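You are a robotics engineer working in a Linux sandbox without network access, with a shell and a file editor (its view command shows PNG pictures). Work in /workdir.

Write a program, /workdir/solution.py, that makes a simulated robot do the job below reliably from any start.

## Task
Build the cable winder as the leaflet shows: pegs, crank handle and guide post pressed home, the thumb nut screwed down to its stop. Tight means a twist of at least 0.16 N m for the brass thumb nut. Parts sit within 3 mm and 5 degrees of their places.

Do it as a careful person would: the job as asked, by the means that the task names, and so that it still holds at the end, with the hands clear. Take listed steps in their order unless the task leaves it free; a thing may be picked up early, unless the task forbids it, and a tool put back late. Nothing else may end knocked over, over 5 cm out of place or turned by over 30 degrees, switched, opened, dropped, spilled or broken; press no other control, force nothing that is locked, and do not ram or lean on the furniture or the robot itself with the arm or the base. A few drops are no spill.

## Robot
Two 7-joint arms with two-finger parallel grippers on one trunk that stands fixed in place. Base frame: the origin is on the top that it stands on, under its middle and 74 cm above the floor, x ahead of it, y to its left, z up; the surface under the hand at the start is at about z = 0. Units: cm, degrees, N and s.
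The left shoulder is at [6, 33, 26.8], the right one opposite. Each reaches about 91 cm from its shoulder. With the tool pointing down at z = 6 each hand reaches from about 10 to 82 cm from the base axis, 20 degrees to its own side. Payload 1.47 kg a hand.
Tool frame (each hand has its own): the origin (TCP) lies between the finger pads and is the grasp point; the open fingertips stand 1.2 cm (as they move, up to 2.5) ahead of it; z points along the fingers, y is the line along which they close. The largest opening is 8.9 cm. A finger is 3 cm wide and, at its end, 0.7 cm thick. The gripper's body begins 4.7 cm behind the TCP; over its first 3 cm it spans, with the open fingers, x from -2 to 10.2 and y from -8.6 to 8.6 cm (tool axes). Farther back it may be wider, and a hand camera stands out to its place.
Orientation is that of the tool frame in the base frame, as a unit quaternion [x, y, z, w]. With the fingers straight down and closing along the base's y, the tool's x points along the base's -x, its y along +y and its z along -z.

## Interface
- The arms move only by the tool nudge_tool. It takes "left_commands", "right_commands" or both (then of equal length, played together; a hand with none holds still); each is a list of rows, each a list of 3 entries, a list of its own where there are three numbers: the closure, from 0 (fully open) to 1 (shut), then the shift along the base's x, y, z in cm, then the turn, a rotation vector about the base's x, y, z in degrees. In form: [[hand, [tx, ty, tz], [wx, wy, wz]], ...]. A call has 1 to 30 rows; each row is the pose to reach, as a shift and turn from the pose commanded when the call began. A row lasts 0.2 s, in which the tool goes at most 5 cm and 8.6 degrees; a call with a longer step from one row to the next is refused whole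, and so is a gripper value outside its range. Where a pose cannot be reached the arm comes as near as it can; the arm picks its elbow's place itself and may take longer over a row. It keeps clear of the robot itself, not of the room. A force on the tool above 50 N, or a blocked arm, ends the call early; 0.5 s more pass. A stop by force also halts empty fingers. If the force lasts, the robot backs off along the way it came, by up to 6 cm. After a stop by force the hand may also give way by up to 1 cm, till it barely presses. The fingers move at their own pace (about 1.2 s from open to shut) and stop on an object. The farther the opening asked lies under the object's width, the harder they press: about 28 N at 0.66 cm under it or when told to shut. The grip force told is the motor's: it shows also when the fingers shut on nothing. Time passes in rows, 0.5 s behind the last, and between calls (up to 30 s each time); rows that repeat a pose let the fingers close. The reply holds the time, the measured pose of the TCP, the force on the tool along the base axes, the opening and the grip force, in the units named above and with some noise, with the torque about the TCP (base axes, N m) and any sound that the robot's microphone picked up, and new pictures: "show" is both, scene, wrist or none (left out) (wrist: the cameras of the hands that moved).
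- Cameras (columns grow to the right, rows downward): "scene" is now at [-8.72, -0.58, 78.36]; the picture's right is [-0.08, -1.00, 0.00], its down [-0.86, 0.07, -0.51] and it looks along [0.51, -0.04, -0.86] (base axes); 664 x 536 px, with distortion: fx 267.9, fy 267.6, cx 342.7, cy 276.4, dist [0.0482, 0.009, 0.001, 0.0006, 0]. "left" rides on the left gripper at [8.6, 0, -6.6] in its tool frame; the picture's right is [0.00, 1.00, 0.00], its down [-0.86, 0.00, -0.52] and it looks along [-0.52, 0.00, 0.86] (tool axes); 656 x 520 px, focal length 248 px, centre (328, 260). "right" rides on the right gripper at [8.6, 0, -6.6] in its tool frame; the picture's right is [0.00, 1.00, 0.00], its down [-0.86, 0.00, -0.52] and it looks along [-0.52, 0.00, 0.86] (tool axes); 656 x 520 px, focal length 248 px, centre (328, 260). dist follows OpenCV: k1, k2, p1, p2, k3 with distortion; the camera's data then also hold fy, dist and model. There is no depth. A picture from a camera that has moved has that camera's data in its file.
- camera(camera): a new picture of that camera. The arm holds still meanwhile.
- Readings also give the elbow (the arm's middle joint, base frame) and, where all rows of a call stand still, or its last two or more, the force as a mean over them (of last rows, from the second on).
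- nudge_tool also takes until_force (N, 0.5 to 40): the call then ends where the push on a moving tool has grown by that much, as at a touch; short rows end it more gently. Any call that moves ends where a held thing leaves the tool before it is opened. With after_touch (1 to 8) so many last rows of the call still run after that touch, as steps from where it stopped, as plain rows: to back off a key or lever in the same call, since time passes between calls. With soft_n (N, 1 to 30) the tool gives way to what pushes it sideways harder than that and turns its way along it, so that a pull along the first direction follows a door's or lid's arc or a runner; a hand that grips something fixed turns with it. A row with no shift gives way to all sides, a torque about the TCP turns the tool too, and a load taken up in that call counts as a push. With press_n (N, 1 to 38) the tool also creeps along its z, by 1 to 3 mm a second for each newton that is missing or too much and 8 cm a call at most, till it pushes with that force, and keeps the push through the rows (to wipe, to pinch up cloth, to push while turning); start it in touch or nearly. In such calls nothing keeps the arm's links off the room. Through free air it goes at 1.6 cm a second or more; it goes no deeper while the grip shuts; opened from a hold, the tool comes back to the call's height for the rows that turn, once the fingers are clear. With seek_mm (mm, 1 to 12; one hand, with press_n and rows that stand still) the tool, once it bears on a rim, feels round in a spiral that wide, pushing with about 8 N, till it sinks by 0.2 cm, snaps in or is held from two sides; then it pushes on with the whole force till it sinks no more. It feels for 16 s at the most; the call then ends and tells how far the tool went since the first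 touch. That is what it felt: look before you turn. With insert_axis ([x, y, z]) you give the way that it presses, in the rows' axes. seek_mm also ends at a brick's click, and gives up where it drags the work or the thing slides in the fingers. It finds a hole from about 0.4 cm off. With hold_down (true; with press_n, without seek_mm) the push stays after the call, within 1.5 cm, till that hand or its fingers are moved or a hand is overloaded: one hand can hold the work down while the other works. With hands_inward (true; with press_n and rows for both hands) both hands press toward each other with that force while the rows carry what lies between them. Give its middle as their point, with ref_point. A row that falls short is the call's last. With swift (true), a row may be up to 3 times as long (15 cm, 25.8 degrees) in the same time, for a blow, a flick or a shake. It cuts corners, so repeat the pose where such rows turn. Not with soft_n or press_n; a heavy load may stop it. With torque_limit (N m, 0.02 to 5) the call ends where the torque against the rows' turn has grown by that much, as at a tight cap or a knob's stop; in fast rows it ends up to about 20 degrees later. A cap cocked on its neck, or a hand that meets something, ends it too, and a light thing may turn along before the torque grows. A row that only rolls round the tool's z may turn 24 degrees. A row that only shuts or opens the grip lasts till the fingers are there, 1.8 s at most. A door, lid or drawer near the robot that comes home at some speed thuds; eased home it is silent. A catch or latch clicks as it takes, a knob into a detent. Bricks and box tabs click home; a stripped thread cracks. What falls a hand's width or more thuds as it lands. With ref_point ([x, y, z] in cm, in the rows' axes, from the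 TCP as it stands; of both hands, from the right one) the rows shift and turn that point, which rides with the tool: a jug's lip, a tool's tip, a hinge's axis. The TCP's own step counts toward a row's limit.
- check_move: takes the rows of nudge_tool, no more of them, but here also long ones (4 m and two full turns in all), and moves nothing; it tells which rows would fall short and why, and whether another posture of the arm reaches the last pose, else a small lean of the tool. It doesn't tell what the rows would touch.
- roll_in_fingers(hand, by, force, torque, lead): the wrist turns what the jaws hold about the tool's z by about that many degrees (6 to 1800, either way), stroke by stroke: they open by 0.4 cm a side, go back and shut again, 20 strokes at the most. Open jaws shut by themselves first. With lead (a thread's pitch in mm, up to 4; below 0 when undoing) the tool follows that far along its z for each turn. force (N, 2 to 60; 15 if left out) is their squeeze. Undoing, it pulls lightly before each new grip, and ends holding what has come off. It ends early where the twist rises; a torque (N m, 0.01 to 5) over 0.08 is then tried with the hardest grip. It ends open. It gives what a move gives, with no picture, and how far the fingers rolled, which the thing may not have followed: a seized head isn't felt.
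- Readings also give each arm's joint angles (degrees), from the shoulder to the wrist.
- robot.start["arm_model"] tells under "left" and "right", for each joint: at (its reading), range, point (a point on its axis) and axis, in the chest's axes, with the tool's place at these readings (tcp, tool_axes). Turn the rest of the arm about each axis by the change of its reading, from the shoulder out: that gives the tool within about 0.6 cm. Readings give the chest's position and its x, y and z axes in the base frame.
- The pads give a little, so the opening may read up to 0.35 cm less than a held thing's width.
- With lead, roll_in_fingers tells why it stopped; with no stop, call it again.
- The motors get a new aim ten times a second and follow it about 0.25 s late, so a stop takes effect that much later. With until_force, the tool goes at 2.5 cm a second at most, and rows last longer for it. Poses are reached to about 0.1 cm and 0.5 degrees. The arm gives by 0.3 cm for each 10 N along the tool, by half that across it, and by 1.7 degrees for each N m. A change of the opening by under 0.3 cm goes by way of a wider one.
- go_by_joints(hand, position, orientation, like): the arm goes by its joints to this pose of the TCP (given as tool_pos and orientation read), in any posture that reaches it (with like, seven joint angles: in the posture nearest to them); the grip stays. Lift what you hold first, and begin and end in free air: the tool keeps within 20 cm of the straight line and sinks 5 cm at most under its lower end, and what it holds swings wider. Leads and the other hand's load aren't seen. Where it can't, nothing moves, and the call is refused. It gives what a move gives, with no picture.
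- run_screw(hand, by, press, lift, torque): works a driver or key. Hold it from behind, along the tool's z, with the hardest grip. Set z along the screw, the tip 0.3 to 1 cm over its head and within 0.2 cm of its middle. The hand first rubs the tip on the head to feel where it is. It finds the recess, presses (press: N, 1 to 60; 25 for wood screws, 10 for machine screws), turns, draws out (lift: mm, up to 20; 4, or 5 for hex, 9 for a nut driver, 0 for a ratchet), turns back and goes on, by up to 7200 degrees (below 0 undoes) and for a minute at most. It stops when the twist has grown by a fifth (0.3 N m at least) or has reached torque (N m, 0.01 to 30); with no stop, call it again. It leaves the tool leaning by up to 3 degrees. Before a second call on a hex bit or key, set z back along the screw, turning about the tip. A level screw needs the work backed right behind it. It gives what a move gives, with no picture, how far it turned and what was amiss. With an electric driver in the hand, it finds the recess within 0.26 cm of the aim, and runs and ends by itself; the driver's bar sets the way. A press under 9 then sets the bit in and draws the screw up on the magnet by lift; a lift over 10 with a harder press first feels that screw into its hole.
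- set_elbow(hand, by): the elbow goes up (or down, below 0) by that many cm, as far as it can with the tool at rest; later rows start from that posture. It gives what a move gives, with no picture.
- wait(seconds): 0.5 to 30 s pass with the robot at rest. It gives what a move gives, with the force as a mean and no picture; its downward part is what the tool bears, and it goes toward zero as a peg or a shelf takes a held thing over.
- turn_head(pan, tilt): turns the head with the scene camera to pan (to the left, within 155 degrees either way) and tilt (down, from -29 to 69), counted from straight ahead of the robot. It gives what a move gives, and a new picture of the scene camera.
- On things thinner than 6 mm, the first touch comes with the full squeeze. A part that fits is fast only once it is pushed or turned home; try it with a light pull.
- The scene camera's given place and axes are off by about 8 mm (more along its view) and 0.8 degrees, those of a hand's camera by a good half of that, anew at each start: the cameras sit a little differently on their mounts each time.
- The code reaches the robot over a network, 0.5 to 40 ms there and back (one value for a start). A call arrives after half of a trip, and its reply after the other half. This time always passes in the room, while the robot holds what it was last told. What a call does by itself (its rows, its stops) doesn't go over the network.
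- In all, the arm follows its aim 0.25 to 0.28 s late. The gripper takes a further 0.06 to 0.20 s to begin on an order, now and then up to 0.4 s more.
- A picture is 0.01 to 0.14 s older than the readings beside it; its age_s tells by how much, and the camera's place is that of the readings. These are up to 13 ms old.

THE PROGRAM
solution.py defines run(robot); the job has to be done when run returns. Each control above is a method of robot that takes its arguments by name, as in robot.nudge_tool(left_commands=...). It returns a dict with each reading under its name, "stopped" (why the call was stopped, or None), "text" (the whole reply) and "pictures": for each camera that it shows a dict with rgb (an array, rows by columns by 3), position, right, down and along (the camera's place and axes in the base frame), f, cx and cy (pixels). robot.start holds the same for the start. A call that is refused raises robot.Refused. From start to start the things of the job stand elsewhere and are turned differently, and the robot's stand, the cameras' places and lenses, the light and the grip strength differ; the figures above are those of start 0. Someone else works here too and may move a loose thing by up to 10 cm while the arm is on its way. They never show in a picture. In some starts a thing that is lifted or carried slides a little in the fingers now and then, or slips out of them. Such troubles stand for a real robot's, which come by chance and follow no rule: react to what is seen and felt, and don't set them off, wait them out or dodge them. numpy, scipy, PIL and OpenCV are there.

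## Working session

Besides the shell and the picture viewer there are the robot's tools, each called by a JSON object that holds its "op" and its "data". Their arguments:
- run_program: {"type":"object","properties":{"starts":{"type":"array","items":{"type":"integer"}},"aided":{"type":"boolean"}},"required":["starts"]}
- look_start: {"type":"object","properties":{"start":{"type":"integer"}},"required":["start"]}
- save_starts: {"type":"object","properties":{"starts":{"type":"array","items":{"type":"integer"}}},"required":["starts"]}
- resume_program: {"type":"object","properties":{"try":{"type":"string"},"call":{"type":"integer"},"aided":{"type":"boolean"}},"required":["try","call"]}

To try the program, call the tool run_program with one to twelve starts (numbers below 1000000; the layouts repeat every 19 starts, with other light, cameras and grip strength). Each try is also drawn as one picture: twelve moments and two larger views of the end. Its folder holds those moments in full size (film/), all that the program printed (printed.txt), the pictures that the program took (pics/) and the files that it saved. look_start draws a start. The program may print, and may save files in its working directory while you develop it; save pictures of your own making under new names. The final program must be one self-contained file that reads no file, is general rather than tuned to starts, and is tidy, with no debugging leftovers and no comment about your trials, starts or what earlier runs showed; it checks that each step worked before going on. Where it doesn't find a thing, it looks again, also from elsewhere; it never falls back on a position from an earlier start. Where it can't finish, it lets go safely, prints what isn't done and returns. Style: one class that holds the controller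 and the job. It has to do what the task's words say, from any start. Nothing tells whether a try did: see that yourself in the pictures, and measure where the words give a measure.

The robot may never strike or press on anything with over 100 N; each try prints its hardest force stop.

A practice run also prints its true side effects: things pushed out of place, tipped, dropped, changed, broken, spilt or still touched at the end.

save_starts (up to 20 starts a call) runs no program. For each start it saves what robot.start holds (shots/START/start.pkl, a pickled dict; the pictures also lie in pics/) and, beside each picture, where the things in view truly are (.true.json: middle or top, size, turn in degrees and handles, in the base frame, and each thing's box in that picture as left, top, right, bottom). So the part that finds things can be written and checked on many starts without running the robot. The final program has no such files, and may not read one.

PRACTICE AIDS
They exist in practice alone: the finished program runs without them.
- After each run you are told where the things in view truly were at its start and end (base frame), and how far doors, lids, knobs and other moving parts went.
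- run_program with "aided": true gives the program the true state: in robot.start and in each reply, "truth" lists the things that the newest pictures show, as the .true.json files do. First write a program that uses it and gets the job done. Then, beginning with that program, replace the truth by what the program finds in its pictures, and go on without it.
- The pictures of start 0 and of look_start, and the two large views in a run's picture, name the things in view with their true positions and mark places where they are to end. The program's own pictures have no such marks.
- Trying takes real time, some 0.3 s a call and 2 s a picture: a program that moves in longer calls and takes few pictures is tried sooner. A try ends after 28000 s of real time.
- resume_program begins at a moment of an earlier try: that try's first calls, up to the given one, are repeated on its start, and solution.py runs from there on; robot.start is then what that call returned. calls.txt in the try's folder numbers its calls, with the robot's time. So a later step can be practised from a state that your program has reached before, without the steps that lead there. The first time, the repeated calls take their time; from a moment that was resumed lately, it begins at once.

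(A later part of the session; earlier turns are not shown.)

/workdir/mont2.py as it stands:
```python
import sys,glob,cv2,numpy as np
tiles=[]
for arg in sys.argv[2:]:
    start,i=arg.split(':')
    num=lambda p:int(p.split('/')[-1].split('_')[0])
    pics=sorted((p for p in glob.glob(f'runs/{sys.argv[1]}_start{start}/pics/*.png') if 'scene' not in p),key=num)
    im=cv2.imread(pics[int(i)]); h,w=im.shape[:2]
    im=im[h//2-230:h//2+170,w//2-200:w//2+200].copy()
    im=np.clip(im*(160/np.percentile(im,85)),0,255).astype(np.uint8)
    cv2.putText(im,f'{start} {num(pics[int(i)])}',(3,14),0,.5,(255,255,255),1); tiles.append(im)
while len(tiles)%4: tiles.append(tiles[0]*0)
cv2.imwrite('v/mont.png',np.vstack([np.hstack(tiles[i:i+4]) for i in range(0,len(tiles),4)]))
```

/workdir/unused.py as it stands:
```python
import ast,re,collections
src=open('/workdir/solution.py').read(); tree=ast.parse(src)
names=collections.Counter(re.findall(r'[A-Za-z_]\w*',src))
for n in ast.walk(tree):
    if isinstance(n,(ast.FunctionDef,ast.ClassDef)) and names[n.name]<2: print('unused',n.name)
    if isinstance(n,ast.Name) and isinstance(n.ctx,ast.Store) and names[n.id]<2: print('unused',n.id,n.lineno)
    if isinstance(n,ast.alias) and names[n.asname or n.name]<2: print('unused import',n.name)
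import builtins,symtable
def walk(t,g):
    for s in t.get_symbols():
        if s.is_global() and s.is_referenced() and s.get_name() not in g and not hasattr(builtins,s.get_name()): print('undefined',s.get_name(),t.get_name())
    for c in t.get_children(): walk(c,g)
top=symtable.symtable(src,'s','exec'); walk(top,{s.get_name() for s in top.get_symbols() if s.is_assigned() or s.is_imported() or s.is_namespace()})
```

{"op": "run_program", "data": {"starts": [436,437,438,439,440,441,442]}}

```text
start 436: the program ran to its end; ended at 740 s after 334 calls; force stops 0; side effects: none; picture: runs/050_start436/film.png
truly, at the start (base frame, cm): winder foot middle [30.6, -4.4, 5.8], turned -2.0 degrees; orange bearing ring middle [43.5, -10.4, 0.6], turned 83.0 degrees; blue disc middle [24.8, 11.0, 1.6], turned 161.0 degrees; yellow disc middle [38.0, 12.3, 1.3], turned -19.0 degrees; winding peg middle [46.9, -5.3, 2.7], turned -84.0 degrees; winding peg middle [27.9, -12.7, 2.7], turned -55.0 degrees; winding peg middle [18.2, -19.2, 2.7], turned 177.0 degrees; winding peg middle [46.1, -31.2, 2.7], turned 125.0 degrees; brass thumb nut middle [37.4, -14.0, 0.7], turned 65.0 degrees; red crank handle middle [28.9, -24.4, 3.5], turned 105.0 degrees; black guide post middle [31.6, -12.6, 3.6], turned 14.0 degrees; peg block middle [31.5, -24.5, 0.9], turned -90.0 degrees; cable winder leaflet middle [62.2, -2.2, 13.3], turned -88.0 degrees; black fuse cap middle [41.5, 28.5, 1.3], turned 90.0 degrees; ceramic fuse middle [42.8, 35.5, 2.0], turned 90.0 degrees
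truly, at the end (base frame, cm): winder foot middle [30.5, -4.3, 5.8], turned -2.0 degrees; blue disc middle [28.1, -4.2, 4.6], turned 178.0 degrees; yellow disc middle [28.1, -4.2, 8.9], turned -2.0 degrees; winding peg middle [28.0, -7.2, 5.9], turned -104.0 degrees; winding peg middle [25.1, -4.1, 5.9], turned -79.0 degrees; winding peg middle [31.1, -4.3, 5.9], turned -153.0 degrees; winding peg middle [28.2, -1.2, 5.9], turned -175.0 degrees; brass thumb nut middle [28.1, -4.2, 10.9], turned 66.0 degrees; red crank handle middle [30.4, -6.7, 10.3], turned 125.0 degrees; black guide post middle [36.6, -4.6, 4.2], turned 57.0 degrees; silver battery charger middle [39.8, 51.0, 3.4], turned 90.0 degrees; plug block middle [42.8, 56.0, 1.8], turned -90.0 degrees; green blanking plug middle [39.8, 42.0, 2.4], turned 90.0 degrees; purple cell middle [43.9, 41.5, 3.5], turned -90.0 degrees; purple cell middle [47.7, 41.5, 3.5], turned 90.0 degrees; charging bar leaflet middle [62.8, 54.0, 13.3], turned -90.0 degrees
The ring is mounted.
The blue is mounted.
The peg is mounted.
The peg is mounted.
The peg is mounted.
The peg is mounted.
The yellow is mounted.
The nut is mounted.
The handle is mounted.
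The post is mounted.
The cable winder is built.

start 437: the program ran to its end; ended at 728 s after 332 calls; force stops 0; side effects: none; picture: runs/050_start437/film.png
truly, at the start (base frame, cm): winder foot middle [32.9, -4.5, 5.8], turned -105.0 degrees; orange bearing ring middle [21.5, 5.0, 0.6], turned -130.0 degrees; blue disc middle [18.6, 13.9, 1.6], turned 94.0 degrees; yellow disc middle [33.5, 13.2, 1.3], turned -67.0 degrees; winding peg middle [15.9, -20.3, 2.7], turned 177.0 degrees; winding peg middle [39.0, -16.5, 2.7], turned 4.0 degrees; winding peg middle [21.9, -21.5, 2.7], turned -85.0 degrees; winding peg middle [19.5, -30.3, 2.7], turned 29.0 degrees; brass thumb nut middle [28.7, 25.9, 0.7], turned 137.0 degrees; red crank handle middle [39.2, -31.5, 2.7], turned 130.0 degrees; black guide post middle [14.7, -5.5, 3.6], turned 97.0 degrees; peg block middle [31.5, -24.5, 0.9], turned -90.0 degrees; cable winder leaflet middle [61.3, -5.7, 13.3], turned -89.0 degrees; black fuse cap middle [41.5, 28.5, 1.3], turned 90.0 degrees; light switch rocker middle [73.5, -47.0, 45.3], turned to 7.0 degrees (shut -7.0, open 7.0)
truly, at the end (base frame, cm): winder foot middle [32.9, -4.5, 5.8], turned -105.0 degrees; blue disc middle [33.6, -2.1, 4.6], turned 75.0 degrees; yellow disc middle [33.6, -2.1, 8.9], turned -105.0 degrees; winding peg middle [36.5, -2.9, 5.9], turned -166.0 degrees; winding peg middle [34.4, 0.8, 5.9], turned 35.0 degrees; winding peg middle [32.8, -5.0, 5.9], turned -74.0 degrees; winding peg middle [30.7, -1.4, 5.9], turned 117.0 degrees; brass thumb nut middle [33.5, -2.1, 10.9], turned 113.0 degrees; red crank handle middle [30.6, -3.8, 10.4], turned 176.0 degrees; black guide post middle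 [31.4, -10.2, 4.2], turned 67.0 degrees; silver battery charger middle [39.8, 51.0, 3.4], turned 90.0 degrees; plug block middle [42.8, 56.0, 1.8], turned -90.0 degrees; green blanking plug middle [39.8, 42.0, 2.4], turned 90.0 degrees; purple cell middle [43.9, 41.5, 3.5], turned -90.0 degrees; purple cell middle [47.7, 41.5, 3.5], turned 90.0 degrees; charging bar leaflet middle [62.8, 54.0, 13.3], turned -90.0 degrees
truly, parts that move: light switch rocker turns from -7 (shut) to 7 (open) degrees: 7 at the start, 7 to 7 on the way, 7 at the end
The ring is mounted.
The blue is mounted.
The peg is mounted.
The peg is mounted.
The peg is mounted.
The peg is mounted.
The yellow is mounted.
The nut is mounted.
The handle is mounted.
The post is mounted.
The cable winder is built.

start 438: the program ran to its end; ended at 727 s after 342 calls; force stops 0; side effects: none; picture: runs/050_start438/film.png
truly, at the start (base frame, cm): winder foot middle [22.6, -1.8, 5.8], turned -97.0 degrees; orange bearing ring middle [34.1, 7.3, 0.6], turned 159.0 degrees; blue disc middle [18.8, 15.5, 1.6], turned 9.0 degrees; yellow disc middle [42.1, 17.7, 1.3], turned -140.0 degrees; winding peg middle [14.3, -22.8, 2.7], turned 157.0 degrees; winding peg middle [43.1, -17.8, 2.7], turned -173.0 degrees; winding peg middle [28.8, -13.1, 2.7], turned 119.0 degrees; winding peg middle [24.2, -33.8, 2.7], turned -85.0 degrees; brass thumb nut middle [47.4, -11.5, 0.7], turned -162.0 degrees; red crank handle middle [45.2, -30.3, 2.7], turned -128.0 degrees; black guide post middle [42.1, -11.6, 3.6], turned -120.0 degrees; light switch rocker middle [73.5, -47.0, 45.3], turned to 7.0 degrees (shut -7.0, open 7.0); cable winder leaflet middle [62.4, -4.0, 13.3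], turned -90.0 degrees; black fuse cap middle [41.5, 28.5, 1.3], turned 90.0 degrees; peg block middle [31.5, -24.5, 0.9], turned -90.0 degrees; ceramic fuse middle [42.8, 35.5, 2.0], turned 90.0 degrees
truly, at the end (base frame, cm): winder foot middle [22.6, -1.8, 5.8], turned -97.0 degrees; blue disc middle [22.9, 0.6, 4.6], turned -7.0 degrees; yellow disc middle [22.9, 0.6, 8.9], turned -97.0 degrees; winding peg middle [25.9, 0.2, 5.9], turned 122.0 degrees; winding peg middle [19.9, 1.0, 5.9], turned -133.0 degrees; winding peg middle [22.5, -2.4, 5.9], turned 109.0 degrees; winding peg middle [23.3, 3.6, 5.9], turned -17.0 degrees; brass thumb nut middle [22.9, 0.6, 10.9], turned -126.0 degrees; red crank handle middle [20.2, -1.5, 10.4], turned -58.0 degrees; black guide post middle [21.9, -7.7, 4.2], turned -98.0 degrees; silver battery charger middle [39.8, 51.0, 3.4], turned 90.0 degrees; plug block middle [42.8, 56.0, 1.8], turned -90.0 degrees; green blanking plug middle [39.8, 42.0, 2.4], turned 90.0 degrees; purple cell middle [43.9, 41.5, 3.5], turned -90.0 degrees; purple cell middle [47.7, 41.5, 3.5], turned 90.0 degrees; ceramic fuse middle [42.8, 35.5, 2.0], turned 90.0 degrees
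truly, parts that move: light switch rocker turns from -7 (shut) to 7 (open) degrees: 7 at the start, 7 to 7 on the way, 7 at the end
The ring is mounted.
The blue is mounted.
The peg is mounted.
The peg is mounted.
The peg is mounted.
The peg is mounted.
The yellow is mounted.
The nut is mounted.
The handle is mounted.
The post is mounted.
The cable winder is built.

start 439: the program ran to its end; ended at 742 s after 336 calls; force stops 0; side effects: none; picture: runs/050_start439/film.png
truly, at the start (base frame, cm): winder foot middle [12.8, -2.8, 5.8], turned 93.0 degrees; orange bearing ring middle [30.5, 1.6, 0.6], turned 98.0 degrees; blue disc middle [14.9, 18.6, 1.6], turned 145.0 degrees; yellow disc middle [35.4, 21.9, 1.3], turned 103.0 degrees; winding peg middle [44.5, -18.7, 2.7], turned 133.0 degrees; winding peg middle [26.4, 5.7, 2.7], turned -148.0 degrees; winding peg middle [25.7, 22.7, 2.7], turned -40.0 degrees; winding peg middle [39.9, 2.1, 2.7], turned 31.0 degrees; brass thumb nut middle [24.7, -34.4, 0.7], turned -103.0 degrees; red crank handle middle [34.7, -22.9, 2.7], turned 141.0 degrees; black guide post middle [37.2, -4.9, 3.6], turned -104.0 degrees; cable winder leaflet middle [56.1, 6.0, 13.3], turned -91.0 degrees; peg block middle [26.5, -19.5, 0.9], turned -90.0 degrees; black fuse cap middle [36.5, 33.5, 1.3], turned 90.0 degrees; light switch rocker middle [68.5, -42.0, 45.3], turned to 7.0 degrees (shut -7.0, open 7.0); ceramic fuse middle [37.8, 40.5, 2.0], turned 90.0 degrees
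truly, at the end (base frame, cm): winder foot middle [12.8, -2.8, 5.8], turned 93.0 degrees; blue disc middle [12.9, -5.2, 4.6], turned 93.0 degrees; yellow disc middle [12.9, -5.2, 8.9], turned 93.0 degrees; winding peg middle [12.7, -2.2, 5.8], turned -165.0 degrees; winding peg middle [13.1, -8.2, 5.9], turned -97.0 degrees; winding peg middle [15.9, -5.0, 5.9], turned 7.0 degrees; brass thumb nut middle [12.9, -5.2, 10.9], turned -130.0 degrees; red crank handle middle [15.2, -2.6, 10.4], turned -171.0 degrees; black guide post middle [12.6, 3.3, 4.2], turned -69.0 degrees; silver battery charger middle [34.8, 56.0, 3.4], turned 90.0 degrees; green blanking plug middle [34.8, 47.0, 2.4], turned 90.0 degrees; purple cell middle [38.9, 46.5, 3.5], turned -90.0 degrees; plug block middle [37.8, 61.0, 1.8], turned -90.0 degrees; purple cell middle [42.7, 46.5, 3.5], turned 90.0 degrees; charging bar leaflet middle [57.8, 59.0, 13.3], turned -90.0 degrees; black fuse cap middle [36.5, 33.5, 1.3], turned 90.0 degrees
truly, parts that move: light switch rocker turns from -7 (shut) to 7 (open) degrees: 7 at the start, 7 to 7 on the way, 7 at the end
The ring is mounted.
The blue is mounted.
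The peg is mounted.
The peg is mounted.
The peg is mounted.
The peg is mounted.
The yellow is mounted.
The nut is mounted.
The handle is mounted.
The post is mounted.
The cable winder is built.

start 440: the program ran to its end; ended at 719 s after 328 calls; force stops 0; side effects: none; picture: runs/050_start440/film.png
truly, at the start (base frame, cm): winder foot middle [23.4, 1.5, 5.8], turned 176.0 degrees; orange bearing ring middle [43.0, -0.2, 0.6], turned 53.0 degrees; blue disc middle [16.6, 17.3, 1.6], turned 8.0 degrees; yellow disc middle [35.9, 23.0, 1.3], turned -115.0 degrees; winding peg middle [9.8, -10.9, 2.7], turned -130.0 degrees; winding peg middle [34.3, -3.1, 2.7], turned -18.0 degrees; winding peg middle [15.2, -9.5, 2.7], turned 14.0 degrees; winding peg middle [28.5, 9.7, 2.7], turned -58.0 degrees; brass thumb nut middle [40.0, -26.1, 0.7], turned 173.0 degrees; red crank handle middle [44.3, -14.7, 2.7], turned 132.0 degrees; black guide post middle [29.7, -25.8, 0.9], turned -7.0 degrees; cable winder leaflet middle [57.4, 1.0, 13.3], turned -90.0 degrees; peg block middle [30.9, -14.9, 0.9], turned -87.0 degrees; light switch rocker middle [68.5, -42.0, 45.3], turned to 7.0 degrees (shut -7.0, open 7.0); black fuse cap middle [36.5, 33.5, 1.3], turned 90.0 degrees
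truly, at the end (base frame, cm): winder foot middle [23.4, 1.5, 5.8], turned 176.0 degrees; blue disc middle [25.9, 1.3, 4.6], turned -4.0 degrees; yellow disc middle [25.9, 1.3, 8.9], turned 177.0 degrees; winding peg middle [26.1, 4.3, 5.9], turned -70.0 degrees; winding peg middle [22.9, 1.5, 5.9], turned -39.0 degrees; winding peg middle [28.9, 1.1, 5.9], turned 41.0 degrees; winding peg middle [25.7, -1.7, 5.9], turned -78.0 degrees; brass thumb nut middle [25.8, 1.3, 10.9], turned -144.0 degrees; red crank handle middle [23.5, 3.9, 10.4], turned -167.0 degrees; black guide post middle [17.5, 1.9, 4.2], turned 17.0 degrees; silver battery charger middle [34.8, 56.0, 3.4], turned 90.0 degrees; green blanking plug middle [34.8, 47.0, 2.4], turned 90.0 degrees; purple cell middle [38.9, 46.5, 3.5], turned -90.0 degrees; plug block middle [37.8, 61.0, 1.8], turned -90.0 degrees; purple cell middle [42.7, 46.5, 3.5], turned 90.0 degrees; ceramic fuse middle [37.8, 40.5, 2.0], turned 90.0 degrees
truly, parts that move: light switch rocker turns from -7 (shut) to 7 (open) degrees: 7 at the start, 7 to 7 on the way, 7 at the end
The ring is mounted.
The blue is mounted.
The peg is mounted.
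The peg is mounted.
The peg is mounted.
The peg is mounted.
The yellow is mounted.
The nut is mounted.
The handle is mounted.
The post is mounted.
The cable winder is built.

start 441: the program ran to its end; ended at 767 s after 371 calls; force stops 0; side effects: none; picture: runs/050_start441/film.png
truly, at the start (base frame, cm): winder foot middle [25.1, 1.1, 5.8], turned -100.0 degrees; orange bearing ring middle [46.2, 2.9, 0.6], turned -130.0 degrees; blue disc middle [26.1, 23.3, 1.6], turned 0.0 degrees; yellow disc middle [43.4, 13.3, 1.3], turned 123.0 degrees; winding peg middle [36.8, -3.4, 2.7], turned 94.0 degrees; winding peg middle [23.1, -36.9, 2.7], turned -179.0 degrees; winding peg middle [43.4, -4.6, 2.7], turned 159.0 degrees; winding peg middle [13.0, -8.9, 2.7], turned -87.0 degrees; brass thumb nut middle [17.8, -12.9, 0.7], turned 176.0 degrees; red crank handle middle [13.2, -15.4, 2.7], turned -4.0 degrees; black guide post middle [45.8, -24.6, 3.6], turned -134.0 degrees; peg block middle [31.5, -19.5, 0.9], turned -90.0 degrees; cable winder leaflet middle [62.3, 0.6, 13.3], turned -92.0 degrees; black fuse cap middle [41.5, 33.5, 1.3], turned 90.0 degrees; ceramic fuse middle [42.8, 40.5, 2.0], turned 90.0 degrees
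truly, at the end (base frame, cm): winder foot middle [25.1, 1.1, 5.8], turned -100.0 degrees; blue disc middle [25.6, 3.4, 4.6], turned -10.0 degrees; yellow disc middle [25.6, 3.4, 8.9], turned -101.0 degrees; winding peg middle [25.1, 0.5, 5.9], turned 86.0 degrees; winding peg middle [22.6, 4.0, 5.9], turned -67.0 degrees; winding peg middle [28.6, 2.9, 5.9], turned 149.0 degrees; winding peg middle [26.1, 6.4, 5.9], turned -88.0 degrees; brass thumb nut middle [25.5, 3.4, 10.9], turned -157.0 degrees; red crank handle middle [22.8, 1.5, 10.4], turned 10.0 degrees; black guide post middle [24.1, -4.8, 4.2], turned -84.0 degrees; silver battery charger middle [39.8, 56.0, 3.4], turned 90.0 degrees; green blanking plug middle [39.8, 47.0, 2.4], turned 90.0 degrees; purple cell middle [43.9, 46.5, 3.5], turned -90.0 degrees; plug block middle [42.8, 61.0, 1.8], turned -90.0 degrees; purple cell middle [47.7, 46.5, 3.5], turned 90.0 degrees; black fuse cap middle [41.5, 33.5, 1.3], turned 90.0 degrees
The ring is mounted.
The blue is mounted.
The peg is mounted.
The peg is mounted.
The peg is mounted.
The peg is mounted.
Trouble: the right hand was stopped in row 15 (right hand): the held thing left the tool; the commanded pose is now the measured one.
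The yellow is mounted.
The nut is mounted.
The handle is mounted.
The post is mounted.
The cable winder is built.

start 442: the program ran to its end; ended at 811 s after 386 calls; force stops 0; side effects: none; picture: runs/050_start442/film.png
truly, at the start (base frame, cm): winder foot middle [20.9, -36.2, 5.8], turned 180.0 degrees; orange bearing ring middle [36.5, -41.6, 0.6], turned -46.0 degrees; blue disc middle [14.5, -17.8, 1.6], turned -147.0 degrees; yellow disc middle [33.0, -13.9, 1.3], turned -179.0 degrees; winding peg middle [35.0, -21.7, 2.7], turned 160.0 degrees; winding peg middle [39.1, -36.2, 2.7], turned -45.0 degrees; winding peg middle [9.7, -59.8, 2.7], turned -35.0 degrees; winding peg middle [35.7, -29.9, 2.7], turned 9.0 degrees; brass thumb nut middle [45.7, -45.7, 0.7], turned 129.0 degrees; red crank handle middle [48.2, -33.3, 2.7], turned 176.0 degrees; black guide post middle [18.4, -44.8, 3.6], turned -148.0 degrees; black fuse cap middle [41.5, -1.5, 1.3], turned 90.0 degrees; purple cell middle [43.9, 11.5, 3.5], turned -90.0 degrees; green blanking plug middle [39.8, 12.0, 2.4], turned 90.0 degrees; purple cell middle [47.7, 11.5, 3.5], turned 90.0 degrees; peg block middle [31.5, -54.5, 0.9], turned -90.0 degrees
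truly, at the end (base frame, cm): winder foot middle [24.1, -37.0, 5.8], turned 179.0 degrees; orange bearing ring middle [26.5, -37.0, 2.4], turned -51.0 degrees; blue disc middle [26.5, -37.1, 4.6], turned 180.0 degrees; yellow disc middle [26.5, -37.1, 8.9], turned 179.0 degrees; winding peg middle [23.5, -37.1, 5.9], turned 129.0 degrees; winding peg middle [26.5, -40.1, 5.9], turned -63.0 degrees; winding peg middle [29.5, -37.1, 5.9], turned -8.0 degrees; brass thumb nut middle [26.5, -37.0, 10.9], turned 137.0 degrees; red crank handle middle [24.1, -34.7, 10.4], turned 174.0 degrees; black guide post middle [18.1, -36.9, 4.2], turned -122.0 degrees; peg block middle [31.5, -54.5, 0.9], turned -90.0 degrees; small parts block middle [33.0, 64.5, 1.0], turned -90.0 degrees; cable winder leaflet middle [61.3, -39.3, 13.3], turned -93.0 degrees; battery case middle [29.5, 88.0, 1.1], turned -90.0 degrees; plug block middle [42.8, 26.0, 1.8], turned -90.0 degrees; orange case lid middle [42.0, 88.0, 0.9], turned -90.0 degrees
The ring is mounted.
The blue is mounted.
The peg is mounted.
The peg is mounted.
The peg is mounted.
The peg is mounted.
The yellow is mounted.
The nut is mounted.
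The handle is mounted.
The post is mounted.
The cable winder is built.
```

```bash
cd /workdir && python3 mont2.py 050 436:-1 437:-1 438:-1 440:-1 439:-19 439:-1 442:-19 442:-1 441:-22 441:-21 441:-19 441:-1; cmp solution.py v/solution_048.py && cmp solution.py runs/050_start442/solution.py && echo "tested file in place"; python3 unused.py; awk 'length>120' solution.py | wc -l; grep -n -i "truth\|open(\|pickle\|imwrite\|debug\|trial" solution.py; grep -c "^class " solution.py
```

```text
tested file in place
unused __init__
0
1
```

View /workdir/v/mont.png

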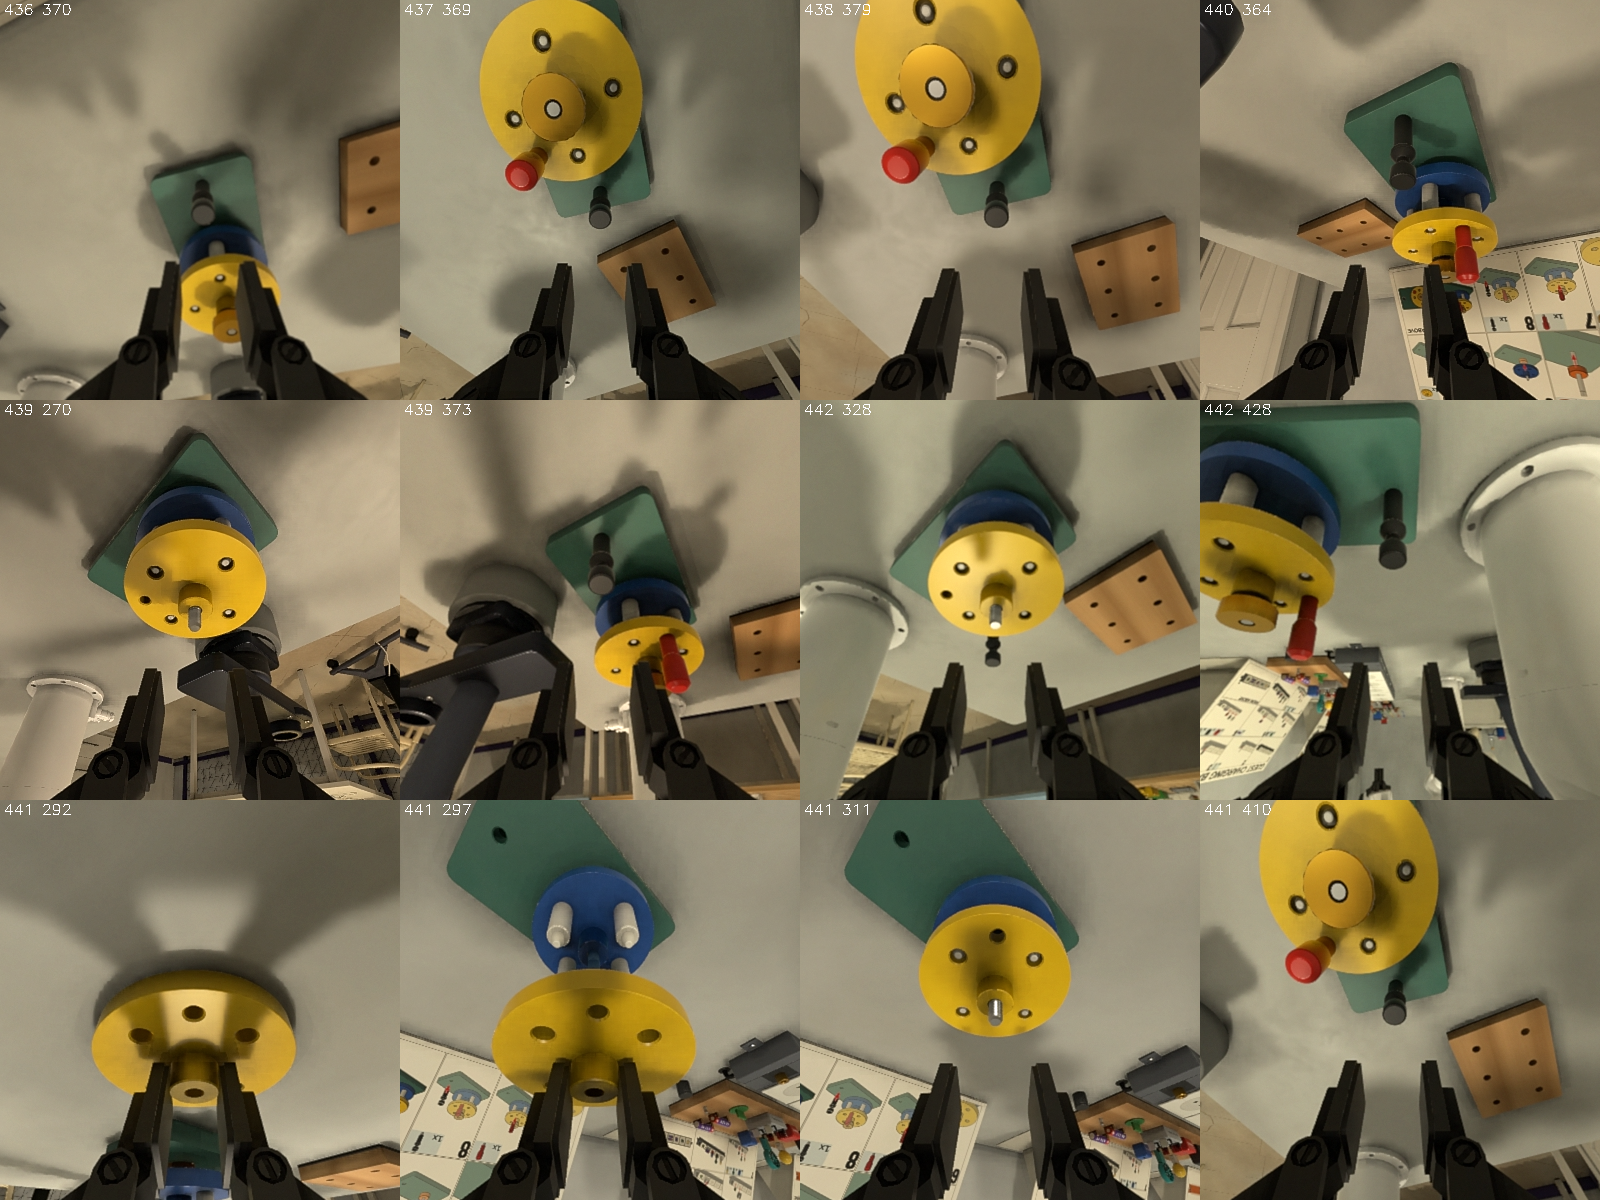

